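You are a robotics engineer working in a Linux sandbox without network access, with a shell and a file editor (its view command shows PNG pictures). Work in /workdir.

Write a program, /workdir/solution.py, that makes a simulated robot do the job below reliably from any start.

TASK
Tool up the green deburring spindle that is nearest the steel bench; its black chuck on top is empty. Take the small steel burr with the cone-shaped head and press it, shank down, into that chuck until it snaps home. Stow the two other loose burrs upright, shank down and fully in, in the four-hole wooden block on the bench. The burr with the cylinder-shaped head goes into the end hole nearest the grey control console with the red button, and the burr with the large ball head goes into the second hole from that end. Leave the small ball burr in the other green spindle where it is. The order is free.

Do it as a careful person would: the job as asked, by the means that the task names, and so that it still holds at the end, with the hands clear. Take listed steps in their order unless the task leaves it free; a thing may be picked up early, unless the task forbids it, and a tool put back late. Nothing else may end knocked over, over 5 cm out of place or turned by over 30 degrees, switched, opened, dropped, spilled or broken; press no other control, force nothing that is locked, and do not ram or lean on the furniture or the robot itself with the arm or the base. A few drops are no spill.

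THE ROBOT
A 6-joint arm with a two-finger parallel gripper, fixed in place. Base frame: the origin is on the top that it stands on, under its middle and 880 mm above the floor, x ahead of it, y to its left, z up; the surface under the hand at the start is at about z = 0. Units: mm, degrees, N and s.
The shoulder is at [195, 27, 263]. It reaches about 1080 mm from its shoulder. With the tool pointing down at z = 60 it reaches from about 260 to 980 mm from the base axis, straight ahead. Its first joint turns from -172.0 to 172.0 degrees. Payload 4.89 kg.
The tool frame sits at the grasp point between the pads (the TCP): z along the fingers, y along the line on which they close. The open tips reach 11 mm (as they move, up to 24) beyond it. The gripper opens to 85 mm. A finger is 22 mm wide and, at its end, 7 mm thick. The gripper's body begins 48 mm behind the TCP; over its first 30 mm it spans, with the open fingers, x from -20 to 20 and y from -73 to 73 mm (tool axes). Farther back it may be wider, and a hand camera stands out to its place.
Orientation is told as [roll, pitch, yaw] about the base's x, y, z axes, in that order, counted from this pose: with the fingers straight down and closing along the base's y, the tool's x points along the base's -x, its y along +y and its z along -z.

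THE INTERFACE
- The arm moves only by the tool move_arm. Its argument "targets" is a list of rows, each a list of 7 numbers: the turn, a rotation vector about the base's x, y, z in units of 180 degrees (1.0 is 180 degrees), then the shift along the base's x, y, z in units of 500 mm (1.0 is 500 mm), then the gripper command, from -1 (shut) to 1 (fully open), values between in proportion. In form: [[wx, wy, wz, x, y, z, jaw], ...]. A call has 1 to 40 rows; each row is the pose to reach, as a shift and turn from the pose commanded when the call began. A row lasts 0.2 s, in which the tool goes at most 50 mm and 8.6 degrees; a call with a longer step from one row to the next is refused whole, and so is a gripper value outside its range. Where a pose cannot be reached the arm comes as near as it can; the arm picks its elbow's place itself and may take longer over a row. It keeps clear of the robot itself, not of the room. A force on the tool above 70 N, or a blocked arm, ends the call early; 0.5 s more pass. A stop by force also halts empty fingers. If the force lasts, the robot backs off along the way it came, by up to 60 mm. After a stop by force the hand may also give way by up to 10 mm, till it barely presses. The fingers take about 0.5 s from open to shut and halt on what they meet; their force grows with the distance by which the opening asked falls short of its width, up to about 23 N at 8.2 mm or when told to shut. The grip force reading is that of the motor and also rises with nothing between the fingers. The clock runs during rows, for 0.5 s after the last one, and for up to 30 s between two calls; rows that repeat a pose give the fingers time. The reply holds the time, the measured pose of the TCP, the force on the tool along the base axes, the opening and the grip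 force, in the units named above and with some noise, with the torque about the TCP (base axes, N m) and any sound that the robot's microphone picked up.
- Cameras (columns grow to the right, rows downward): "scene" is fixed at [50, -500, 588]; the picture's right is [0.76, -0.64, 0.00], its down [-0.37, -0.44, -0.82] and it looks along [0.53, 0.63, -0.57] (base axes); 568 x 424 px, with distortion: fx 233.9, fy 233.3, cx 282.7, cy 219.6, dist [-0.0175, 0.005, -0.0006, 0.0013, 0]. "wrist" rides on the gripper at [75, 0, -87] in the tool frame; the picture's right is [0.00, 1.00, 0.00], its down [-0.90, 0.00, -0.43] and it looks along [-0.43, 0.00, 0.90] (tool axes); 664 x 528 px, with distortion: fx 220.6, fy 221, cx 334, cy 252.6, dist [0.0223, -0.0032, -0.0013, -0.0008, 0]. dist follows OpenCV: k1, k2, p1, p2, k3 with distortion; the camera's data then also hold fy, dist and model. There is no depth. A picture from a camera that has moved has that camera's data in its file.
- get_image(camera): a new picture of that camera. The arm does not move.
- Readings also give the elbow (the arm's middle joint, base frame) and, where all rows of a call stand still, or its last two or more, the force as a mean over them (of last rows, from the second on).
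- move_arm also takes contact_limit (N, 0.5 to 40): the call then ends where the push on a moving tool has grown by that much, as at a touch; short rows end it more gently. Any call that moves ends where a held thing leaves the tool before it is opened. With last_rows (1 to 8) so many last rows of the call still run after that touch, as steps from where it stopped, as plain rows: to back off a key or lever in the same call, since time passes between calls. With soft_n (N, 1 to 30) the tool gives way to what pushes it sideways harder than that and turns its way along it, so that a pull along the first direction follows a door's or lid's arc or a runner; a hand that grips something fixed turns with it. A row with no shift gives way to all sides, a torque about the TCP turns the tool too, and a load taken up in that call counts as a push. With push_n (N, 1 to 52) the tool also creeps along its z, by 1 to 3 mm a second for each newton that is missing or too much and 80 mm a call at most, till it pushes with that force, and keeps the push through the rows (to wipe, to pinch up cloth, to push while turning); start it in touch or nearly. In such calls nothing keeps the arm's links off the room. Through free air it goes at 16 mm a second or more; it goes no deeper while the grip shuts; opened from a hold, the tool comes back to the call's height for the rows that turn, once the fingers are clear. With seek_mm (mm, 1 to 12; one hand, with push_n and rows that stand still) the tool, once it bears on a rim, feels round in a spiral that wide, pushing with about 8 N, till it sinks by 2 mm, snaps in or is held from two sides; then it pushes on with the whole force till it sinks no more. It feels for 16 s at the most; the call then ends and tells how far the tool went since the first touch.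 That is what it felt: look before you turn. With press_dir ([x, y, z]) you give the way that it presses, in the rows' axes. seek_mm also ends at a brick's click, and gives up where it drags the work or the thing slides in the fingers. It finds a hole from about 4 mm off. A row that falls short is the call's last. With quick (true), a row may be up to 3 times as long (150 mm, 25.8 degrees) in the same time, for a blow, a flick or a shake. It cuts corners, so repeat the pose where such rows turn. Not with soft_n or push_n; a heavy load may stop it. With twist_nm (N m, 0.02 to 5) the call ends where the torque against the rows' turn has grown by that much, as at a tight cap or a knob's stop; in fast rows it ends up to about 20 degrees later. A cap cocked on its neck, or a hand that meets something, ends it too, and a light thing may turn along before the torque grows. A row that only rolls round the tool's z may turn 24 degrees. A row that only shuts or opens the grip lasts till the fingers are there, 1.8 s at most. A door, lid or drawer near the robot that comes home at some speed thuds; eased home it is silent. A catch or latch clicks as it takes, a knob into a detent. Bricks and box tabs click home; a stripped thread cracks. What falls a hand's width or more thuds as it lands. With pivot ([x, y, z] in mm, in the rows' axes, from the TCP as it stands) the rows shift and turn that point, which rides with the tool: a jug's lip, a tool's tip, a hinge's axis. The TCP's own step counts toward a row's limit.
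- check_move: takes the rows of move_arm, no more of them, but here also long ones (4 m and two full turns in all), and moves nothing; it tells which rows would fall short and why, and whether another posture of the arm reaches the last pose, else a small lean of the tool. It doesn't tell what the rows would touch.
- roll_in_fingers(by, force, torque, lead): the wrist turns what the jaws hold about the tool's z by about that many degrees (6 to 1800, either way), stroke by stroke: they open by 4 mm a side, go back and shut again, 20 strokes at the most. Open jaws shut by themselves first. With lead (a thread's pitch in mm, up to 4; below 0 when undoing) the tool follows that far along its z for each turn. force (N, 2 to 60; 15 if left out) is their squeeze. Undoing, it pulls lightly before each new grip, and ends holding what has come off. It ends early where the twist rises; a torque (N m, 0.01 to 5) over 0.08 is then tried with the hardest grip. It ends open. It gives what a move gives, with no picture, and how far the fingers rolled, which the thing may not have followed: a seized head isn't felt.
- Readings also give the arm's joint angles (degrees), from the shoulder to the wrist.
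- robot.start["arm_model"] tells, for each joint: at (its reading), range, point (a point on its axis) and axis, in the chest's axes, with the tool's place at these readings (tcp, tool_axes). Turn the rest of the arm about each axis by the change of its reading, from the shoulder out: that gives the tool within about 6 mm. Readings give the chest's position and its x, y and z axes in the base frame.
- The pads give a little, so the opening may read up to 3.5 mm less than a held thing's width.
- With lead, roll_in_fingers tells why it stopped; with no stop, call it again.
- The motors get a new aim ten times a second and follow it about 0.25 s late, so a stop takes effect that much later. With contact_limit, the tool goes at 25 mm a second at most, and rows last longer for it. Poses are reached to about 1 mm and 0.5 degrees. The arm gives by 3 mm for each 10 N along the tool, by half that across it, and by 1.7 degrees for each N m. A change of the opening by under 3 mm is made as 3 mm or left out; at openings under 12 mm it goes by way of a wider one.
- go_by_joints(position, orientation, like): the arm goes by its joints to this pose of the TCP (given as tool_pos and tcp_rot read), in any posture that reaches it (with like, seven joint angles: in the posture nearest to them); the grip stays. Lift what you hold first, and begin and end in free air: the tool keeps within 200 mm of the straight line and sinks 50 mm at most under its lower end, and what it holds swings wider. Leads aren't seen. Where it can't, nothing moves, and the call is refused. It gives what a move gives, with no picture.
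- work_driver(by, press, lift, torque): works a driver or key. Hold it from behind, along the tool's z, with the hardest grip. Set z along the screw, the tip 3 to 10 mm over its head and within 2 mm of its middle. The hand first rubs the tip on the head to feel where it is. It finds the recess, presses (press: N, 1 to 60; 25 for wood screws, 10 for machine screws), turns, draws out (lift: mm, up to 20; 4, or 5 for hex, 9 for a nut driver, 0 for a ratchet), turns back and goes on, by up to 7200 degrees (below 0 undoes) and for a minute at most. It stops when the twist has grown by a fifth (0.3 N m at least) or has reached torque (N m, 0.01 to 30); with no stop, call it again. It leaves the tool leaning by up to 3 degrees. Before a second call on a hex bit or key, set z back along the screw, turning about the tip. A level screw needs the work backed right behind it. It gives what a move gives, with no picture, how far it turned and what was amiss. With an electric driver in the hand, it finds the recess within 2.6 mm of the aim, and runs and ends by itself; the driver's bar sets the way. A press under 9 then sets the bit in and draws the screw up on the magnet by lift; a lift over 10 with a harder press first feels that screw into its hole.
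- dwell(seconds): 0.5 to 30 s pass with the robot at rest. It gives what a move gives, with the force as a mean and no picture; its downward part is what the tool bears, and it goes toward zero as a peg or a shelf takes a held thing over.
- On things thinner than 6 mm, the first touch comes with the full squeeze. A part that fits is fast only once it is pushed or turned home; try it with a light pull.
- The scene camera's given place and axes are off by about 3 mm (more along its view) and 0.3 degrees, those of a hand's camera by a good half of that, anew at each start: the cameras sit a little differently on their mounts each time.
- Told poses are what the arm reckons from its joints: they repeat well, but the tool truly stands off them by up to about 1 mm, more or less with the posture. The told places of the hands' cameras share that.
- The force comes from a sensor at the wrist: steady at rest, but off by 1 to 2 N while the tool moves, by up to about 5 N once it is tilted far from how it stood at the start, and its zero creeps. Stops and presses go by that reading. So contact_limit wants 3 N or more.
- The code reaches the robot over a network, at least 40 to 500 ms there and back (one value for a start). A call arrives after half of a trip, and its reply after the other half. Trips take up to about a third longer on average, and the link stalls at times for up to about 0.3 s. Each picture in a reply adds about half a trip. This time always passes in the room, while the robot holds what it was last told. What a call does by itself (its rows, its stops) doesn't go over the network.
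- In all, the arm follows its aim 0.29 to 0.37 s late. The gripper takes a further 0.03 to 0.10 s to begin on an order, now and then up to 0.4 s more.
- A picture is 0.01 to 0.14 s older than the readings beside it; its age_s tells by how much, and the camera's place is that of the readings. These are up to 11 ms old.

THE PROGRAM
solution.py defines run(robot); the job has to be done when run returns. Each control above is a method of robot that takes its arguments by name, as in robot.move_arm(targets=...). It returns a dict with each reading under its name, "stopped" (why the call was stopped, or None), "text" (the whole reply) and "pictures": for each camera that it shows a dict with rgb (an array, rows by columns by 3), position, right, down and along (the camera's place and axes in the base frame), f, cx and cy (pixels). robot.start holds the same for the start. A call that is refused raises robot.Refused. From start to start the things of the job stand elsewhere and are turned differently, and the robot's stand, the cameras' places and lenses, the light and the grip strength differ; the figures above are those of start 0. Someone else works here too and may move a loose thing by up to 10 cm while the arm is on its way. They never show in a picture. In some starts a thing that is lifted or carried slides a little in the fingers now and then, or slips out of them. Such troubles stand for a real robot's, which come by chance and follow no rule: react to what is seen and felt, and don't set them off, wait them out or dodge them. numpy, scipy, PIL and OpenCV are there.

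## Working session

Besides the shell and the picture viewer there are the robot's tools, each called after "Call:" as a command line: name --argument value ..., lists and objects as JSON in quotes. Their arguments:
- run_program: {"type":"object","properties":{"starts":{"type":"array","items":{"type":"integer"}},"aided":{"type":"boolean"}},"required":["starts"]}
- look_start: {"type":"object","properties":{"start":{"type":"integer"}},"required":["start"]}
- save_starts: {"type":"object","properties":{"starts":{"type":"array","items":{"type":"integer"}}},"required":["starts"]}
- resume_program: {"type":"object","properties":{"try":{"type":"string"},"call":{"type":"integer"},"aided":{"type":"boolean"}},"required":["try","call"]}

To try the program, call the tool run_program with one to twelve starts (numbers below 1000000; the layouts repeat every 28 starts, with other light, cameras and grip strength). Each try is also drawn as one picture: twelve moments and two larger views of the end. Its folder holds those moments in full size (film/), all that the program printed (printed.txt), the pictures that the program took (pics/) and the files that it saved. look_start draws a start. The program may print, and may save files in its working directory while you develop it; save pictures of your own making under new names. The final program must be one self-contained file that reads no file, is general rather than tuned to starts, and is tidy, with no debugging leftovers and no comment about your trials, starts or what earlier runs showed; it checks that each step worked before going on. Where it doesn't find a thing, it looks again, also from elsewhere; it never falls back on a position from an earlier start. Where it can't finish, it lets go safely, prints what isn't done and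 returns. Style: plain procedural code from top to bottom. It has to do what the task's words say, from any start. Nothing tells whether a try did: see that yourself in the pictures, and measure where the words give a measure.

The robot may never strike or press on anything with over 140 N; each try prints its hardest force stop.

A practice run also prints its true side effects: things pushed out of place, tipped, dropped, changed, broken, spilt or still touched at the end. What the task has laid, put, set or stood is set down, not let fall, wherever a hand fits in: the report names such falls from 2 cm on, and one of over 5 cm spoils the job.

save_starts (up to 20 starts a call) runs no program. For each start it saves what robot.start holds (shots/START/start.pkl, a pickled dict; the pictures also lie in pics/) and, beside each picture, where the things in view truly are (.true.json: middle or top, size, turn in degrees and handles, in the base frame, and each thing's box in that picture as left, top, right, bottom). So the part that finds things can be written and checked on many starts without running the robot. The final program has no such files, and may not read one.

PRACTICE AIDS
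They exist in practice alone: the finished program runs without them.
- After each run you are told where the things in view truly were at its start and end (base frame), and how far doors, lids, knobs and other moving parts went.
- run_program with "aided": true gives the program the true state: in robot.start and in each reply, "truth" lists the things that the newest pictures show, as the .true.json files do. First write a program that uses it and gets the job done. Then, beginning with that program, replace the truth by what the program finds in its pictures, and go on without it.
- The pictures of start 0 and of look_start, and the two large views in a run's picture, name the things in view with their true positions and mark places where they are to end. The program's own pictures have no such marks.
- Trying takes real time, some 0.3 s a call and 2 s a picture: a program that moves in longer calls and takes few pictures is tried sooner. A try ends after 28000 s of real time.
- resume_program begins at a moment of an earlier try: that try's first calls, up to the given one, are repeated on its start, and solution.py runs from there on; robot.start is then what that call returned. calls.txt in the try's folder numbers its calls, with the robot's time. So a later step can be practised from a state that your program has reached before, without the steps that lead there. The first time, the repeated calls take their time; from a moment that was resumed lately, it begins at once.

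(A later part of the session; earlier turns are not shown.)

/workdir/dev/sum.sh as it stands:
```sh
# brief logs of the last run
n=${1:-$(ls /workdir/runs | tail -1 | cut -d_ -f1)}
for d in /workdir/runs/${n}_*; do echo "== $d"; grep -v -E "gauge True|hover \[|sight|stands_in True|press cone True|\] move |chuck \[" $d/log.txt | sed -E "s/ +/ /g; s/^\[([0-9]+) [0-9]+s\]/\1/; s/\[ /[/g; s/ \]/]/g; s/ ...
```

Call:
run_program --starts '[1,7,11,15,26,9]' --aided true

```text
start 1: the program ran to its end; ended at 513 s after 243 calls; force stops 0; side effects: none; picture: runs/038_start1/film.png
truly, at the start (base frame, mm): near spindle chuck middle [334.0, 271.0, 273.0], turned to 0.0 degrees (shut 0.0, open 360.0); cylinder burr middle [346.0, -78.0, 4.0], turned -45.0 degrees; fourth burr hole top [452.0, -70.0, 8.0], turned -45.0 degrees; third burr hole top [426.0, -45.0, 8.0], turned -45.0 degrees; near spindle nose middle [334.0, 271.0, 204.0], turned to 0.0 degrees (shut -4.0, open 4.0); small ball burr middle [576.0, 527.0, 284.0], turned -45.0 degrees; far spindle chuck middle [576.0, 527.0, 267.0], turned to 0.0 degrees (shut 0.0, open 360.0); far spindle nose middle [576.0, 527.0, 201.0], turned to 0.0 degrees (shut -4.0, open 4.0)
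truly, at the end (base frame, mm): near spindle chuck middle [334.0, 271.0, 273.0], turned to 1.8 degrees (shut 0.0, open 360.0); cylinder burr middle [452.0, -69.0, 32.0], turned 34.0 degrees; fourth burr hole top [452.0, -70.0, 8.0], turned -45.0 degrees; large ball burr middle [426.0, -45.0, 31.0], turned -55.0 degrees; third burr hole top [426.0, -45.0, 8.0], turned -45.0 degrees; near spindle switch middle [484.0, -174.0, 110.0], turned to 0.0 degrees (shut 0.0, open 80.0); near spindle nose middle [334.0, 271.0, 204.0], turned to -0.0 degrees (shut -4.0, open 4.0); cone burr middle [334.0, 271.0, 289.0], turned -65.0 degrees; far spindle switch middle [537.0, -227.0, 110.0], turned to 0.0 degrees (shut 0.0, open 80.0); near brush switch middle [590.0, -280.0, 110.0], turned to 0.0 degrees (shut 0.0, open 80.0)
truly, parts that move: near spindle chuck turns from 0 (shut) to 360 (open) degrees: 0 at the start, 0 to 1.8 on the way, 1.8 at the end; near spindle nose turns from -4 (shut) to 4 (open) degrees: 0 at the start, -0.4 to 0.4 on the way, -0 at the end; far spindle chuck turns from 0 (shut) to 360 (open) degrees: 0 at the start, 0 to 0 on the way, 0 at the end; far spindle nose turns from -4 (shut) to 4 (open) degrees: 0 at the start, 0 to 0 on the way, 0 at the end; console emergency stop button slides from 0 (shut) to 6 (open) mm: 0 at the start, 0 to 0 on the way, 0 at the end; near spindle switch turns from 0 (shut) to 80 (open) degrees: 0 at the start, 0 to 0 on the way, 0 at the end; far spindle switch turns from 0 (shut) to 80 (open) degrees: 0 at the start, 0 to 0 on the way, 0 at the end; near brush switch turns from 0 (shut) to 80 (open) degrees: 0 at the start, 0 to 0 on the way, 0 at the end

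start 7: the program ran to its end; ended at 483 s after 196 calls; force stops 0; side effects: none; picture: runs/038_start7/film.png
truly, at the start (base frame, mm): near spindle chuck middle [95.0, 378.0, 273.0], turned to 0.0 degrees (shut 0.0, open 360.0); cylinder burr middle [350.0, 139.0, 4.0], turned 0.0 degrees; fourth burr hole top [419.0, 220.0, 8.0], turned 0.0 degrees; large ball burr middle [439.0, -139.0, 23.0], turned 58.0 degrees; third burr hole top [383.0, 220.0, 8.0], turned 0.0 degrees; console emergency stop button middle [800.0, 250.0, 250.0], slid to 0.0 (shut 0.0, open 6.0); near spindle switch middle [515.0, 169.0, 110.0], turned to 0.0 degrees (shut 0.0, open 80.0); far spindle switch middle [590.0, 169.0, 110.0], turned to 0.0 degrees (shut 0.0, open 80.0); near brush switch middle [665.0, 169.0, 110.0], turned to 0.0 degrees (shut 0.0, open 80.0)
truly, at the end (base frame, mm): near spindle chuck middle [94.0, 378.0, 273.0], turned to -1.4 degrees (shut 0.0, open 360.0); cylinder burr middle [419.0, 220.0, 32.0], turned 122.0 degrees; fourth burr hole top [419.0, 220.0, 8.0], turned 0.0 degrees; large ball burr middle [383.0, 267.0, 5.0], turned 173.0 degrees; third burr hole top [383.0, 220.0, 8.0], turned 0.0 degrees; near spindle switch middle [515.0, 169.0, 110.0], turned to 0.0 degrees (shut 0.0, open 80.0); near spindle nose middle [94.0, 378.0, 204.0], turned to -0.0 degrees (shut -4.0, open 4.0); far spindle switch middle [590.0, 169.0, 110.0], turned to 0.0 degrees (shut 0.0, open 80.0); near brush switch middle [665.0, 169.0, 110.0], turned to 0.0 degrees (shut 0.0, open 80.0); far brush switch middle [740.0, 169.0, 110.0], turned to 0.0 degrees (shut 0.0, open 80.0)
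truly, parts that move: near spindle chuck turns from 0 (shut) to 360 (open) degrees: 0 at the start, -1.4 to 0 on the way, -1.4 at the end; console emergency stop button slides from 0 (shut) to 6 (open) mm: 0 at the start, 0 to 0 on the way, 0 at the end; near spindle switch turns from 0 (shut) to 80 (open) degrees: 0 at the start, 0 to 0 on the way, 0 at the end; far spindle switch turns from 0 (shut) to 80 (open) degrees: 0 at the start, 0 to 0 on the way, 0 at the end; near brush switch turns from 0 (shut) to 80 (open) degrees: 0 at the start, 0 to 0 on the way, 0 at the end; near spindle nose turns from -4 (shut) to 4 (open) degrees: 0 at the start, -0.3 to 0.2 on the way, -0 at the end; far brush switch turns from 0 (shut) to 80 (open) degrees: 0 at the start, 0 to 0 on the way, 0 at the end; far spindle nose turns from -4 (shut) to 4 (open) degrees: 0 at the start, 0 to 0 on the way, 0 at the end
the ball burr slipped out of the fingers
no grip with room for the ball burr
no grip with room for the ball burr
no grip with room for the ball burr
Not done: the ball burr is not home.

start 11: the program ran to its end; ended at 606 s after 251 calls; force stops 0; side effects: none; picture: runs/038_start11/film.png
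truly, at the start (base frame, mm): near spindle chuck middle [378.0, -45.0, 273.0], turned to 0.0 degrees (shut 0.0, open 360.0); cylinder burr middle [139.0, -300.0, 4.0], turned -90.0 degrees; fourth burr hole top [220.0, -369.0, 8.0], turned -90.0 degrees; large ball burr middle [265.0, -258.0, 23.0], turned -33.0 degrees; third burr hole top [220.0, -333.0, 8.0], turned -90.0 degrees; near spindle nose middle [378.0, -45.0, 204.0], turned to 0.0 degrees (shut -4.0, open 4.0); small ball burr middle [730.0, -35.0, 284.0], turned -90.0 degrees; far spindle chuck middle [730.0, -35.0, 267.0], turned to 0.0 degrees (shut 0.0, open 360.0); far spindle nose middle [730.0, -35.0, 201.0], turned to 0.0 degrees (shut -4.0, open 4.0)
truly, at the end (base frame, mm): near spindle chuck middle [378.0, -45.0, 273.0], turned to -0.2 degrees (shut 0.0, open 360.0); cylinder burr middle [220.0, -369.0, 32.0], turned -24.0 degrees; fourth burr hole top [220.0, -369.0, 8.0], turned -90.0 degrees; large ball burr middle [219.0, -333.0, 31.0], turned 2.0 degrees; third burr hole top [220.0, -333.0, 8.0], turned -90.0 degrees; near spindle switch middle [169.0, -465.0, 110.0], turned to 0.0 degrees (shut 0.0, open 80.0); far spindle switch middle [169.0, -540.0, 110.0], turned to 0.0 degrees (shut 0.0, open 80.0); green parts tray middle [-10.0, -625.0, 20.0], turned -91.0 degrees; near spindle nose middle [378.0, -45.0, 204.0], turned to -0.0 degrees (shut -4.0, open 4.0); cone burr middle [378.0, -44.0, 289.0], turned 68.0 degrees; finished casting middle [40.0, -720.0, 27.0], turned -92.0 degrees; far spindle air hose middle [523.0, -104.0, -93.0]; float air hose middle [525.0, -101.0, -102.0]
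truly, parts that move: near spindle chuck turns from 0 (shut) to 360 (open) degrees: 0 at the start, -0.3 to 0 on the way, -0.2 at the end; near spindle nose turns from -4 (shut) to 4 (open) degrees: 0 at the start, -0.3 to 0.3 on the way, -0 at the end; far spindle chuck turns from 0 (shut) to 360 (open) degrees: 0 at the start, 0 to 0 on the way, 0 at the end; far spindle nose turns from -4 (shut) to 4 (open) degrees: 0 at the start, 0 to 0 on the way, 0 at the end; near spindle switch turns from 0 (shut) to 80 (open) degrees: 0 at the start, 0 to 0 on the way, 0 at the end; far spindle switch turns from 0 (shut) to 80 (open) degrees: 0 at the start, 0 to 0 on the way, 0 at the end; near brush switch turns from 0 (shut) to 80 (open) degrees: 0 at the start, 0 to 0 on the way, 0 at the end; console emergency stop button slides from 0 (shut) to 6 (open) mm: 0 at the start, 0 to 0 on the way, 0 at the end
the ball burr slipped out of the fingers
the cylinder burr slipped out of the fingers

start 15: the program ran to its end; ended at 464 s after 205 calls; force stops 0; side effects: none; picture: runs/038_start15/film.png
truly, at the start (base frame, mm): near spindle chuck middle [378.0, -45.0, 273.0], turned to 0.0 degrees (shut 0.0, open 360.0); cylinder burr middle [139.0, -300.0, 4.0], turned -90.0 degrees; fourth burr hole top [220.0, -369.0, 8.0], turned -90.0 degrees; large ball burr middle [270.0, -339.0, 23.0], turned -17.0 degrees; third burr hole top [220.0, -333.0, 8.0], turned -90.0 degrees; far spindle switch middle [169.0, -540.0, 110.0], turned to 0.0 degrees (shut 0.0, open 80.0); near spindle switch middle [169.0, -465.0, 110.0], turned to 0.0 degrees (shut 0.0, open 80.0); near brush switch middle [169.0, -615.0, 110.0], turned to 0.0 degrees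 (shut 0.0, open 80.0); console emergency stop button middle [250.0, -750.0, 250.0], slid to 0.0 (shut 0.0, open 6.0); far brush switch middle [169.0, -690.0, 110.0], turned to 0.0 degrees (shut 0.0, open 80.0); green parts tray middle [-10.0, -625.0, 20.0], turned -91.0 degrees; reset button middle [175.0, -780.0, 108.0], slid to -0.0 (shut 0.0, open 4.0)
truly, at the end (base frame, mm): near spindle chuck middle [378.0, -45.0, 273.0], turned to 0.1 degrees (shut 0.0, open 360.0); cylinder burr middle [220.0, -369.0, 32.0], turned 16.0 degrees; fourth burr hole top [220.0, -369.0, 8.0], turned -90.0 degrees; large ball burr middle [219.0, -333.0, 31.0], turned 143.0 degrees; third burr hole top [220.0, -333.0, 8.0], turned -90.0 degrees; near spindle nose middle [378.0, -45.0, 204.0], turned to -0.0 degrees (shut -4.0, open 4.0); green parts tray middle [-10.0, -625.0, 20.0], turned -91.0 degrees; cone burr middle [378.0, -45.0, 289.0], turned -103.0 degrees; far spindle air hose middle [523.0, -104.0, -93.0]; float air hose middle [525.0, -101.0, -102.0]; console emergency stop button middle [250.0, -750.0, 250.0], slid to 0.0 (shut 0.0, open 6.0); finished casting middle [40.0, -720.0, 27.0], turned -92.0 degrees
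truly, parts that move: near spindle chuck turns from 0 (shut) to 360 (open) degrees: 0 at the start, -0.2 to 0.2 on the way, 0.1 at the end; far spindle switch turns from 0 (shut) to 80 (open) degrees: 0 at the start, 0 to 0 on the way, 0 at the end; near spindle switch turns from 0 (shut) to 80 (open) degrees: 0 at the start, 0 to 0 on the way, 0 at the end; near brush switch turns from 0 (shut) to 80 (open) degrees: 0 at the start, 0 to 0 on the way, 0 at the end; console emergency stop button slides from 0 (shut) to 6 (open) mm: 0 at the start, 0 to 0 on the way, 0 at the end; far brush switch turns from 0 (shut) to 80 (open) degrees: 0 at the start, 0 to 0 on the way, 0 at the end; reset button slides from 0 (shut) to 4 (open) mm: -0 at the start, -0 to -0 on the way, -0 at the end; near spindle nose turns from -4 (shut) to 4 (open) degrees: 0 at the start, -0.1 to 0.3 on the way, -0 at the end

start 26: the program ran to its end; ended at 634 s after 284 calls; force stops 0; side effects: none; picture: runs/038_start26/film.png
truly, at the start (base frame, mm): near spindle chuck middle [378.0, -94.0, 273.0], turned to 0.0 degrees (shut 0.0, open 360.0); cylinder burr middle [139.0, -350.0, 4.0], turned -90.0 degrees; fourth burr hole top [220.0, -419.0, 8.0], turned -90.0 degrees; third burr hole top [220.0, -383.0, 8.0], turned -90.0 degrees; near spindle nose middle [378.0, -94.0, 204.0], turned to 0.0 degrees (shut -4.0, open 4.0); near spindle switch middle [169.0, -515.0, 110.0], turned to 0.0 degrees (shut 0.0, open 80.0)
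truly, at the end (base frame, mm): near spindle chuck middle [378.0, -94.0, 273.0], turned to 0.7 degrees (shut 0.0, open 360.0); cylinder burr middle [220.0, -418.0, 32.0], turned 16.0 degrees; fourth burr hole top [220.0, -419.0, 8.0], turned -90.0 degrees; large ball burr middle [219.0, -383.0, 31.0], turned 29.0 degrees; third burr hole top [220.0, -383.0, 8.0], turned -90.0 degrees; cone burr middle [378.0, -94.0, 289.0], turned -43.0 degrees; near spindle nose middle [378.0, -94.0, 204.0], turned to -0.0 degrees (shut -4.0, open 4.0); far spindle chuck middle [730.0, -85.0, 267.0], turned to 0.0 degrees (shut 0.0, open 360.0); far spindle nose middle [730.0, -85.0, 201.0], turned to 0.0 degrees (shut -4.0, open 4.0); far spindle air hose middle [523.0, -154.0, -93.0]
truly, parts that move: near spindle chuck turns from 0 (shut) to 360 (open) degrees: 0 at the start, 0 to 2.2 on the way, 0.7 at the end; near spindle nose turns from -4 (shut) to 4 (open) degrees: 0 at the start, -0.1 to 0.2 on the way, -0 at the end; near spindle switch turns from 0 (shut) to 80 (open) degrees: 0 at the start, 0 to 0 on the way, 0 at the end; far spindle switch turns from 0 (shut) to 80 (open) degrees: 0 at the start, 0 to 0 on the way, 0 at the end; near brush switch turns from 0 (shut) to 80 (open) degrees: 0 at the start, 0 to 0 on the way, 0 at the end; console emergency stop button slides from 0 (shut) to 6 (open) mm: 0 at the start, 0 to 0 on the way, 0 at the end; far brush switch turns from 0 (shut) to 80 (open) degrees: 0 at the start, 0 to 0 on the way, 0 at the end; far spindle nose turns from -4 (shut) to 4 (open) degrees: 0 at the start, 0 to 0 on the way, 0 at the end
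the cone burr slipped out of the fingers
the cylinder burr slipped out of the fingers
the cone burr slipped out of the fingers

start 9: the program ran to its end; ended at 551 s after 264 calls; force stops 0; side effects: none; picture: runs/038_start9/film.png
truly, at the start (base frame, mm): near spindle chuck middle [428.0, -44.0, 273.0], turned to 0.0 degrees (shut 0.0, open 360.0); cylinder burr middle [189.0, -300.0, 4.0], turned -90.0 degrees; fourth burr hole top [270.0, -369.0, 8.0], turned -90.0 degrees; large ball burr middle [171.0, -268.0, 23.0], turned 160.0 degrees; third burr hole top [270.0, -333.0, 8.0], turned -90.0 degrees; near spindle switch middle [219.0, -465.0, 110.0], turned to 0.0 degrees (shut 0.0, open 80.0); console emergency stop button middle [300.0, -750.0, 250.0], slid to 0.0 (shut 0.0, open 6.0); far spindle switch middle [219.0, -540.0, 110.0], turned to 0.0 degrees (shut 0.0, open 80.0)
truly, at the end (base frame, mm): cylinder burr middle [270.0, -369.0, 32.0], turned 8.0 degrees; fourth burr hole top [270.0, -369.0, 8.0], turned -90.0 degrees; large ball burr middle [270.0, -333.0, 31.0], turned -24.0 degrees; third burr hole top [270.0, -333.0, 8.0], turned -90.0 degrees; near spindle switch middle [219.0, -465.0, 110.0], turned to 0.0 degrees (shut 0.0, open 80.0); far spindle switch middle [219.0, -540.0, 110.0], turned to 0.0 degrees (shut 0.0, open 80.0); near brush switch middle [219.0, -615.0, 110.0], turned to 0.0 degrees (shut 0.0, open 80.0); far brush switch middle [219.0, -690.0, 110.0], turned to 0.0 degrees (shut 0.0, open 80.0)
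truly, parts that move: near spindle chuck turns from 0 (shut) to 360 (open) degrees: 0 at the start, -0.1 to 1.5 on the way, 1.4 at the end; near spindle switch turns from 0 (shut) to 80 (open) degrees: 0 at the start, 0 to 0 on the way, 0 at the end; console emergency stop button slides from 0 (shut) to 6 (open) mm: 0 at the start, 0 to 0 on the way, 0 at the end; far spindle switch turns from 0 (shut) to 80 (open) degrees: 0 at the start, 0 to 0 on the way, 0 at the end; near spindle nose turns from -4 (shut) to 4 (open) degrees: 0 at the start, -0.3 to 0.2 on the way, -0 at the end; near brush switch turns from 0 (shut) to 80 (open) degrees: 0 at the start, 0 to 0 on the way, 0 at the end; far brush switch turns from 0 (shut) to 80 (open) degrees: 0 at the start, 0 to 0 on the way, 0 at the end; far spindle chuck turns from 0 (shut) to 360 (open) degrees: 0 at the start, 0 to 0 on the way, 0 at the end
```

```bash
cd /workdir && sh dev/sum.sh
```

```text
== /workdir/runs/038_start1
49 grasp ball 11.1;60 touch [9.9 0.5 52.4];69 low [0.3 -0. -4.8];70 sink [0.2 0.1 -20.3];78 inspect ball 0.1 0.79 0.23;90 grasp cone 10.8;102 touch [8.7 -0.1 47.7];111 low [-0.3 0. -0.1];131 tilt_in [-0.2 1. -0.3];132 sink [-0.3 1. -0.1];144 touch [6.2 0.4 48.1];152 low [-0.1 -0.1 0.1];174 tilt_in [0.3 0.1 -3.8];175 sink [0.3 0. -17.2];[191] SNAP;197 inspect cone -0.7 0.89 0.54;209 grasp cylinder 10.0 21.5 0.5;213 straighten [-0.31 -0. -0.95] [-33. 0. 11.] 9.7;222 touch [21.1 -0.5 59.5];232 low [-0.1 -0.1 -4.6];233 sink [-0.1 0. -20.];241 inspect cylinder -0.2 0.61 0.2;241 DONE {'ball', 'cylinder', 'cone'};
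== /workdir/runs/038_start11
36 grasp ball 11.2;[39] !! stopped in row 12: the held thing left the tool; the commanded pose is now the measured one [] [0.5, 0.0, -0.4] [252.3, -336.0, 95.4] 0.0;39 GLIDE [(array([268., -259., 73.]), array([180., -15.])), (array([252., -336., 95.]), array([-4., -15.])), (array([252., -336., 95.]), array([-6., -;39 hover RAISED the ball burr slipped out of the fingers;39 insert RAISED the ball burr slipped out of the fingers;65 grasp cone 10.9;78 touch [7.7 -0. 48.6];86 low [-0.3 0.3 0.];109 tilt_in [0.9 0.6 -3.1];113 sink [-0.1 0.1 -17.];[127] SNAP;133 inspect cone -0.4 0.61 0.31;145 grasp ball 11.2;149 straighten [-0.31 -0. -0.95] [-33. 0. 11.] 11.2;161 touch [12.1 -0.8 55.5];169 low [-0.1 0. -4.5];170 sink [0. -0.4 -20.1];178 inspect ball 0.1 0.9 0.31;190 grasp cylinder 9.9 21.2 1.0;194 straighten [-0.3 0. -0.95] [-33. 36. 10.] 9.6;[195] !! stopped in row 19: the held thing left the tool; the commanded pose is now the measured one [] [0.3, -0.2, -0.2] [178.2, -284.3, 100.1] 0.0;195 GLIDE [(array([172., -280., 69.]), array([-0., -18.])), (array([179., -286., 110.]), array([-80., -0.])), (array([216., -355., 157.]), array([-80.;195 hover RAISED the cylinder burr slipped out of the fingers;195 insert RAISED the cylinder burr slipped out of the fingers;216 grasp cylinder 9.9 20.0 1.6;222 straighten [-0.31 -0. -0.95] [-33. 36. 11.] 9.6;232 touch [9.4 -0.4 56.7];242 low [-0. -0.6 -4.6];243 sink [0.1 -0. -20.3];251 inspect cylinder 0.4 0.56 0.13;251 DONE {'cone', 'ball', 'cylinder'};
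== /workdir/runs/038_start15
49 grasp ball 11.2;60 touch [9.7 -0.5 53.1];69 low [-0.1 -0. -4.4];70 sink [0.1 -0.2 -20.];78 inspect ball -0.1 0.87 0.28;88 grasp cone 10.9;100 touch [8.7 -0.7 47.2];111 low [0.4 0.4 0.1];135 tilt_in [-1.2 -0.7 -3.9];139 sink [-0. -0.4 -16.9];[155] SNAP;161 inspect cone -0.4 0.6 0.3;173 grasp cylinder 9.9 20.3 1.5;177 straighten [-0.32 0. -0.95] [-33. -1. 11.] 9.6;188 touch [22.3 0. 58.2];196 low [-0.1 -0.1 -4.3];197 sink [0. -0.2 -20.1];205 inspect cylinder -0.7 0.68 0.23;205 DONE {'ball', 'cone', 'cylinder'};
== /workdir/runs/038_start26
35 grasp ball 11.2;45 touch [10. 0.2 52.];53 low [-0. 0.2 -4.9];54 sink [-0.1 0. -20.3];62 inspect ball -0.1 0.86 0.29;72 grasp cone 10.8;[75] !! stopped in row 8: the held thing left the tool; the commanded pose is now the measured one ['heard: thud'] [0.6, 0.7, 0.3] [296.1, -217.8, 222;75 GLIDE [(array([217., -309., 86.]), array([-28., -15.])), (array([250., -305., 130.]), array([-156., -16.])), (array([358., -103., 344.]), array([-1;75 hover RAISED the cone burr slipped out of the fingers;75 insert RAISED the cone burr slipped out of the fingers;96 grasp cylinder 10.0 20.8 0.6;[98] !! stopped in row 14: the held thing left the tool; the commanded pose is now the measured one [] [0.4, 1.4, 1.4] [173.7, -329.5, 61.6] 0.0;98 GLIDE [(array([123., -350., 44.]), array([180., 0.])), (array([174., -329., 62.]), array([180., -42.])), (array([174., -330., 62.]), array([-180., ;98 straighten RAISED the cylinder burr slipped out of the fingers;98 insert RAISED the cylinder burr slipped out of the fingers;132 grasp cylinder 10.0 20.0 0.4;136 straighten [-0.3 -0. -0.95] [-32. 36. 11.] 9.6;147 touch [9.7 0. 54.9];155 low [-0.2 0.3 -4.2];156 sink [-0.1 0.2 -19.9];164 inspect cylinder 0.7 0.57 0.18;176 grasp cone 11.2;[178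] !! stopped in row 28: the held thing left the tool; the commanded pose is now the measured one [] [-0.7, -0.6, -0.9] [267.1, -307.7, 101.6] 0.0;178 GLIDE [(array([233., -228., 46.]), array([-126., 15.])), (array([275., -283., 106.]), array([-126., 15.])), (array([261., -329., 97.]), array([-0.;178 straighten RAISED the cone burr slipped out of the fingers;178 insert RAISED the cone burr slipped out of the fingers;198 grasp cone 11.2;202 straighten [-0.31 -0. -0.95] [-32. 36. 11.] 10.3;214 touch [8.7 7.9 49.5];226 low [0.1 -0.5 -0.1];249 tilt_in [1. 0.5 -3.];262 sink [-0.2 -0.5 -16.9];[278] SNAP;284 inspect cone -0.7 0.66 0.31;284 DONE {'cylinder', 'cone', 'ball'};
== /workdir/runs/038_start7
40 grasp ball 11.2;[42] !! stopped in row 36: the held thing left the tool; the commanded pose is now the measured one [] [0.0, 0.1, -0.1] [381.3, 252.6, 95.3] 0.0;42 GLIDE [(array([436., -140., 73.]), array([14., -15.])), (array([386., 120., 110.]), array([94., -15.])), (array([381., 253., 95.]), array([94., -15;42 hover RAISED the ball burr slipped out of the fingers;42 insert RAISED the ball burr slipped out of the fingers;69 grasp cone 10.8;83 touch [8.2 0.2 48.1];92 low [0.1 -0.1 -0.];115 tilt_in [-0.3 -0.1 -4.5];119 sink [-0.4 0.2 -17.1];[138] SNAP;147 inspect cone -0.9 0.88 0.52;161 grasp cylinder 10.0 20.4 1.7;165 straighten [-0.31 0. -0.95] [-33. 0. 11.] 9.6;174 touch [13.6 0.2 54.8];185 low [0.4 0.5 -3.7];186 sink [0.1 0.3 -19.];194 inspect cylinder 0.3 0.63 0.21;194 DONE {'cone', 'cylinder'};
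== /workdir/runs/038_start9
32 grasp ball 11.2;43 touch [10.7 0.4 52.2];51 low [0.2 -0. -4.3];52 sink [0.3 0.1 -20.1];60 inspect ball 0.1 0.79 0.2;71 grasp cone 10.8;82 touch [9.1 -0.1 47.1];90 low [-0.1 0. -0.1];114 tilt_in [1.3 0.9 -0.7];118 sink [0.3 0.5 -0.7];130 touch [6.3 -0. 47.3];139 low [-0.2 0.2 -0.1];162 tilt_in [0.2 -0.5 -3.9];163 sink [-0.3 -0.7 -16.9];[180] SNAP;186 inspect cone -0.8 0.81 0.52;198 grasp cylinder 10.0 19.5 1.2;202 straighten [-0.32 0. -0.95] [-33. 36. 11.] 9.6;214 touch [11.3 -0.3 54.9];226 low [-0. -0.2 -3.8];227 sink [0.3 -0.3 -20.];228 stands_in False;240 touch [11.4 -0.4 54.4];253 low [-0.2 -0.3 -4.3];254 sink [-0.4 -0.2 -19.9];262 inspect cylinder 0.4 0.56 0.2;262 DONE {'cylinder', 'cone', 'ball'};
```

```bash
cd /workdir && ls && wc -l src/*.py && cat src/a_head.py src/b_pic.py src/c_fit.py
```

```text
__pycache__
crop.py
dev
last.sh
mont.py
pics
runs
shots
solution.py
src
start0
tab.py
  129 src/a_head.py
   98 src/b_pic.py
  117 src/c_fit.py
  225 src/d_room.py
  134 src/e_move.py
  246 src/f_find.py
  193 src/g_burr.py
  179 src/h_pick.py
  188 src/i_place.py
  200 src/j_main.py
 1709 total
"""Press the cone burr into the near spindle and stow the two other burrs in the block.

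Lengths are in mm, angles in degrees and forces in N. Places are in the robot's base frame
unless they are called "tool" or "cell" places. A burr is told by its tip (the end of its
shank) and its axis (from the tip to the head).
"""
from contextlib import suppress
from heapq import heappop, heappush
from itertools import product
from types import SimpleNamespace as Record

import cv2
import numpy as np
from scipy.optimize import least_squares
from scipy.spatial.transform import Rotation

UP = np.array([0.0, 0.0, 1.0])
FINGERS_DOWN = np.diag([-1.0, 1.0, -1.0])
CAMERA_IN_TOOL = np.array([75.0, 0.0, -87.7])
# The robot's plate and the room under it as boxes, and the place of the mast on the plate.
PLATE = (-122, -220, 75), (150, 125, 100)
PEDESTAL = (-82, -180, -10), (110, 85, 75)
MAST = (-90, -170)

# The shank and the head of each burr as rows of (distance from the tip, radius).
BALL_ARC = np.radians(np.arange(30, 181, 15))
SHAPES = {
    "cone": (np.array([[0, 3], [32, 3.0]]),
             np.array([[32, 3.6], [34, 5.6], [40, 4.2], [46, 2.1], [50, 0.1]])),
    "cylinder": (np.array([[0, 3], [32, 3.0]]), np.array([[32, 4.2], [33, 5], [48, 5.0]])),
    "ball": (np.array([[0, 3], [34, 3.0]]),
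             np.c_[39 - 5.9 * np.cos(BALL_ARC), 0.05 + 5.8 * np.sin(BALL_ARC)]),
}
LENGTH = {"cone": 50.0, "cylinder": 48.0, "ball": 45.0}
GRIP_AT = {"cone": 34.0, "cylinder": 40.0, "ball": 39.0}
HEAD_RADIUS = {"cone": 5.5, "cylinder": 5.0, "ball": 5.7}

# The block, whose middle on the bench is the origin of the cell frame.
# The cell's y runs along the block, away from the console; holes count from the console.
BLOCK_TOP = 28.0
BLOCK_SIDE = 20.0
HOLE_DEPTH = 20.0
HOLE_RADIUS = 3.5
HOLE_Y = (-54.0, -18.0, 18.0, 54.0)
GOAL_HOLE = {"cylinder": 0, "ball": 1}
CHUCK_TOP = 281.6
CHUCK_DEPTH = 17.2
BORE_RADIUS = 3.0
OPEN = 24.0
TILT = 14.0
BEST_SLANT = 18.0
# Shifts (across and along it), sways and swivels of a held burr that pictures are searched for.
SMALL_SLIPS = ((0, 0),), (0, -5, 5, -10, 10), (0, -5, 5, -10, 10)
LARGE_SLIPS = (((0, 0), (0, -3), (0, 3), (0, -7), (0, 7), (0, -11), (5, 0), (-5, 0), (9, -3), (-9, -3)),
               (0, -9, 9, -18, 18), (0, -8, 8, -16, 16, -25, 25, -35, 35))
# Open cell places through which the hand is led.
WAYPOINTS = ((-40, 30, 110), (-100, -20, 110), (30, 60, 130), (-30, 30, 340), (60, 110, 370))
# Cell places of the camera, with its yaw, from which the bench is searched for a burr.
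STATIONS = ((-130, 10, 300, 180), (-210, -150, 260, 0), (-110, 0, 300, -90), (-40, 30, 300, 90),
            (-20, 20, 250, -30), (-260, -20, 230, 180), (-150, -30, 200, 0), (-220, -320, 250, 0),
            (40, 110, 220, -90), (-20, 120, 350, 120), (-280, -120, 300, -140))


class Stuck(Exception):
    """A step that cannot be carried out."""


class Lost(Stuck):
    """The burr has left the fingers."""


# ---------------------------------------------------------------- geometry

def unit(v):
    return np.asarray(v, float) / (np.linalg.norm(v, axis=-1, keepdims=True) + 1e-12)


def norm(v):
    return float(np.linalg.norm(v))


def turn(degrees):
    return Rotation.from_rotvec(degrees, degrees=True).as_matrix()


def turn_between(a, b):
    across = np.cross(a, b)
    return turn(unit(across) * np.degrees(np.arctan2(norm(across), a @ b)))


def angle_between(a, b):
    return float(np.degrees(np.arccos(np.clip(unit(a) @ unit(b), -1, 1))))


def heading(degrees):
    return np.array([np.cos(np.radians(degrees)), np.sin(np.radians(degrees)), 0.0])


def bearing(v):
    return float(np.degrees(np.arctan2(v[1], v[0])))


def wrap(degrees):
    return (degrees + 180) % 360 - 180


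def attitude(yaw, lean=0.0):
    """Tool axes for a yaw; a positive lean lowers the camera's side of the hand."""
    return turn([0, 0, yaw]) @ turn([0, -lean, 0]) @ FINGERS_DOWN


def box_corners(low, high):
    return np.array([[x, y, z] for x in (low[0], high[0]) for y in (low[1], high[1])
                     for z in (low[2], high[2])], float)


def box_distance(points, low, high):
    """How far points lie outside boxes (below zero: inside)."""
    x, y, z = (np.maximum(np.asarray(low)[..., i] - points[..., i],
                          points[..., i] - np.asarray(high)[..., i]) for i in range(3))
    inside = np.minimum(np.maximum(np.maximum(x, y), z), 0)
    return np.sqrt(np.maximum(x, 0) ** 2 + np.maximum(y, 0) ** 2 + np.maximum(z, 0) ** 2) + inside


def segment_distance(points, a, b):
    share = np.clip((points - a) @ (b - a) / ((b - a) @ (b - a)), 0, 1)
    return np.linalg.norm(points - a - share[..., None] * (b - a), axis=-1)


# ---------------------------------------------------------------- pictures

def finger_reach(width):
    """How far the fingertips lie beyond the TCP at this opening."""
    return 23.8 - 13.0 * ((width - 12) / 73.0) ** 2


def make_view(picture, pos=None, rot=None, width=None):
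    """A picture with its camera; for the wrist camera also the hand's pose and opening."""
    rgb = np.asarray(picture["rgb"])
    view = Record(rgb=rgb, grey=cv2.GaussianBlur(rgb.astype(np.float32).mean(2), (0, 0), 0.5),
                  origin=np.array(picture["position"], float),
                  axes=np.array([picture["right"], picture["down"], picture["along"]], float),
                  focal=np.array([picture["f"], picture.get("fy", picture["f"])], float),
                  centre=np.array([picture["cx"], picture["cy"]], float),
                  dist=np.array(picture.get("dist", np.zeros(5)), float),
                  pos=pos, rot=rot, free=np.ones(rgb.shape[:2], np.uint8))
    view.told = view.origin, view.axes
    view.width = width
    if pos is not None:
        mask_hand(view)
    return view


def mount_camera(view, offset):
    """Correct a wrist view by the camera's offset on its mount: a shift and a turn."""
    origin, axes = view.told
    view.origin, view.axes = origin + offset[:3] @ axes, turn(offset[3:]) @ axes


def mask_hand(view):
    """Mark where the picture is not hidden by the hand itself."""
    half, reach = view.width / 2, finger_reach(view.width)
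    view.free[:] = 1
    view.free[380:] = 0
    for side in (-1, 1):
        pad = box_corners((-11, side * half, reach - 38), (11, side * (half + 7), reach))
        back = box_corners((-11, side * (half + 6), reach - 45), (11, side * (half + 15), reach - 3))
        link = np.vstack([box_corners((-19, side * (half + 1), reach - 60),
                                      (19, side * (half + 30), reach - 42)),
                          box_corners((-19, side * 10, -62), (19, side * 72, -55))])
        for part in (pad, back, link):
            hull = cv2.convexHull(project(view, view.pos + part @ view.rot.T).astype(np.float32))
            cv2.fillConvexPoly(view.free, np.round(hull * 8).astype(np.int32), 0, shift=3)
    view.free = cv2.erode(view.free, np.ones((3, 3), np.uint8))


def project(view, points):
    local = (np.asarray(points, float) - view.origin) @ view.axes.T
    depth = np.maximum(local[..., 2], 1e-3)
    x, y = np.clip(local[..., 0] / depth, -2.2, 2.2), np.clip(local[..., 1] / depth, -2.2, 2.2)
    k1, k2, p1, p2, k3 = view.dist
    r = x * x + y * y
    gain = 1 + r * (k1 + r * (k2 + r * k3))
    bent = np.stack([x * gain + 2 * p1 * x * y + p2 * (r + 2 * x * x),
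                     y * gain + 2 * p2 * x * y + p1 * (r + 2 * y * y)], -1)
    return bent * view.focal + view.centre


def rays(view, pixels):
    matrix = np.array([[view.focal[0], 0, view.centre[0]], [0, view.focal[1], view.centre[1]],
                       [0, 0, 1]])
    flat = cv2.undistortPoints(np.array(pixels, float).reshape(-1, 1, 2), matrix, view.dist)[:, 0]
    return unit(np.c_[flat, np.ones(len(flat))] @ view.axes)


def on_level(view, pixels, z):
    """Where the rays through these pixels meet the level z."""
    way = rays(view, pixels)
    return view.origin + way * ((z - view.origin[2]) / np.minimum(way[:, 2], -1e-3))[:, None]


def pixels_per_mm(view, point):
    return view.focal[0] / max((point - view.origin) @ view.axes[2], 1.0)


def sample(image, pixels, how=cv2.INTER_LINEAR):
    spots = np.asarray(pixels, np.float32)
    rows = spots.reshape(-1, spots.shape[-2], 2)
    return cv2.remap(image, rows, None, how).reshape(spots.shape[:-1] + image.shape[2:])


def in_sight(view, pixels):
    return sample(view.free, pixels, cv2.INTER_NEAREST) > 0


def blobs(mask, least):
    """The pixels (column, row) of each patch of a mask, the largest patch first."""
    count, labels, stats, _ = cv2.connectedComponentsWithStats(mask.astype(np.uint8))
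    found = []
    for index in sorted(range(1, count), key=lambda i: -stats[i, 4]):
        left, top, wide, high, area = stats[index]
        if area >= least:
            patch = labels[top:top + high, left:left + wide] == index
            found.append(np.argwhere(patch)[:, ::-1] + [left, top])
    return found


# ---------------------------------------------------------------- fitting a burr's outline

def burr_outline(view, kind, tip, axis, floor=None):
    """Points on the burr's outline in a view, with their outward normals in the picture.

    Points below the level floor (inside a hole) and points behind the hand are left out.
    """
    side = unit(np.cross(axis, view.origin - tip))
    around = np.linspace(0, 2 * np.pi, 24, endpoint=False)[:, None]
    ring = np.cos(around) * side + np.sin(around) * np.cross(side, axis)
    loops = []
    for part in SHAPES[kind]:
        solid = (tip + part[:, 0, None, None] * axis + part[:, 1, None, None] * ring).reshape(-1, 3)
        flat = project(view, solid)
        order = cv2.convexHull(flat.astype(np.float32), returnPoints=False)[:, 0]
        order = np.r_[order, order[0]]
        edge = np.diff(flat[order], axis=0)
        loops.append((solid[order], flat[order], unit(edge[:, ::-1] * [1, -1]),
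                      np.r_[0, np.cumsum(np.linalg.norm(edge, axis=1))]))
    points, normals = [], []
    for (solid, _, outward, run), (_, other, other_outward, _) in zip(loops, loops[::-1]):
        marks = np.linspace(0, run[-1], int(np.clip(run[-1] / 1.2, 12, 90)), endpoint=False)
        spots = np.stack([np.interp(marks, run, solid[:, i]) for i in range(3)], 1)
        flat = project(view, spots)
        keep = (flat @ other_outward.T - (other[:-1] * other_outward).sum(1)).max(1) > 0.8
        keep &= in_sight(view, flat)
        if floor is not None:
            keep &= spots[:, 2] > floor
        points.append(spots[keep])
        normals.append(outward[np.clip(np.searchsorted(run, marks, "right") - 1,
                                       0, len(outward) - 1)][keep])
    return np.vstack(points), np.vstack(normals)


def edge_strength(view, pixels, normals):
    """The relative rise of brightness across these pixels, along the normals."""
    inner = sample(view.grey, pixels - 0.8 * normals)
    outer = sample(view.grey, pixels + 0.8 * normals)
    return (outer - inner) / (outer + inner + 30), outer - inner


def find_edges(view, pixels, normals, reach):
    """For each pixel, how far along its normal the best dark-to-light edge lies, and its worth."""
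    steps = np.arange(-reach - 0.5, reach + 0.6, 0.25)
    strength, rise = edge_strength(view, pixels[:, None] + steps[:, None] * normals[:, None],
                                   normals[:, None])
    peak = np.zeros_like(rise, bool)
    peak[:, 2:-2] = (rise[:, 2:-2] >= rise[:, 1:-3]) & (rise[:, 2:-2] > rise[:, 3:-1])
    merit = np.where(peak, np.tanh(strength / 0.15), 0) * np.exp(-0.5 * (steps / reach) ** 2)
    best = np.clip(merit.argmax(1), 2, len(steps) - 3)
    rows = np.arange(len(pixels))
    before, here, after = (rise[rows, best + i] for i in (-2, 0, 2))
    fine = np.clip(0.25 * (after - before) / np.maximum(2 * here - before - after, 1e-3), -0.2, 0.2)
    worth = np.clip((strength[rows, best] - 0.02) / 0.06, 0, 1) * (merit.max(1) > 0)
    return steps[best] + fine, worth


def carry_points(points, old, new):
    """Points of a burr as they lie once the burr has gone from one (tip, axis) to another."""
    along = (points - old[0]) @ old[1]
    return points + (new[0] - old[0]) + along[:, None] * (new[1] - old[1])


def fit_burr(views, kind, pose_of, spread, floor=None, reaches=(3, 2, 1.5, 1, 1)):
    """Fit a burr to the edges in the views.

    pose_of maps numbers, which are expected to be zero within spread, to a tip and an axis.
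    Gives the burr with its support: the share of its outline that lies on an edge.
    """
    spread = np.r_[spread, 0.25]
    numbers = np.zeros(len(spread))
    supports, size = np.zeros(len(views)), 0
    for stage, reach in enumerate((*reaches, 1.0)):
        pose = pose_of(numbers[:-1])
        nudged = [pose_of(numbers[:-1] + 0.05 * step) for step in np.eye(len(spread) - 1)]
        slopes, gaps, worths = [], [], []
        for index, view in enumerate(views):
            points, normals = burr_outline(view, kind, *pose, floor)
            if len(points) < 12:
                continue
            pixels = project(view, points)
            gap, worth = find_edges(view, pixels + numbers[-1] * normals, normals, reach)
            if stage == len(reaches):
                supports[index], size = np.mean(worth * np.exp(-0.5 * (gap / 0.55) ** 2)), len(gap)
                continue
            moves = [((project(view, carry_points(points, pose, other)) - pixels) * normals).sum(1)
                     for other in nudged]
            slopes.append(np.c_[np.array(moves).T / 0.05, np.ones(len(points))])
            gaps.append(gap)
            worths.append(worth)
        if not gaps:
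            break
        slope, gap, worth = np.vstack(slopes), np.concatenate(gaps), np.concatenate(worths)
        change = np.zeros(len(spread))
        for scale in (reach, reach / 2, reach / 3):
            weight = 2 * worth / (1 + ((gap - slope @ change) / scale) ** 2) ** 2
            change = np.linalg.solve((slope.T * weight) @ slope + np.diag(spread ** -2),
                                     (slope.T * weight) @ gap - numbers / spread ** 2)
        numbers += change
    tip, axis = pose_of(numbers[:-1])
    return Record(kind=kind, tip=tip, axis=axis, floor=floor, numbers=numbers[:-1], size=size,
                  support=float(np.sort(supports)[-3:].mean()) if views else 0.0, supports=supports)


def free_pose(kind, tip, axis, frame):
    """A pose_of for fit_burr: shifts of the head along a frame's axes, then two swivels."""
    head = tip + GRIP_AT[kind] * axis
    first = unit(frame[:, 1] - (frame[:, 1] @ axis) * axis)
    second = np.cross(first, axis)

    def pose_of(numbers):
        way = unit(axis + np.tan(np.radians(numbers[3])) * first
                   + np.tan(np.radians(numbers[4])) * second)
        return head + frame @ numbers[:3] - GRIP_AT[kind] * way, way
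    return pose_of
```

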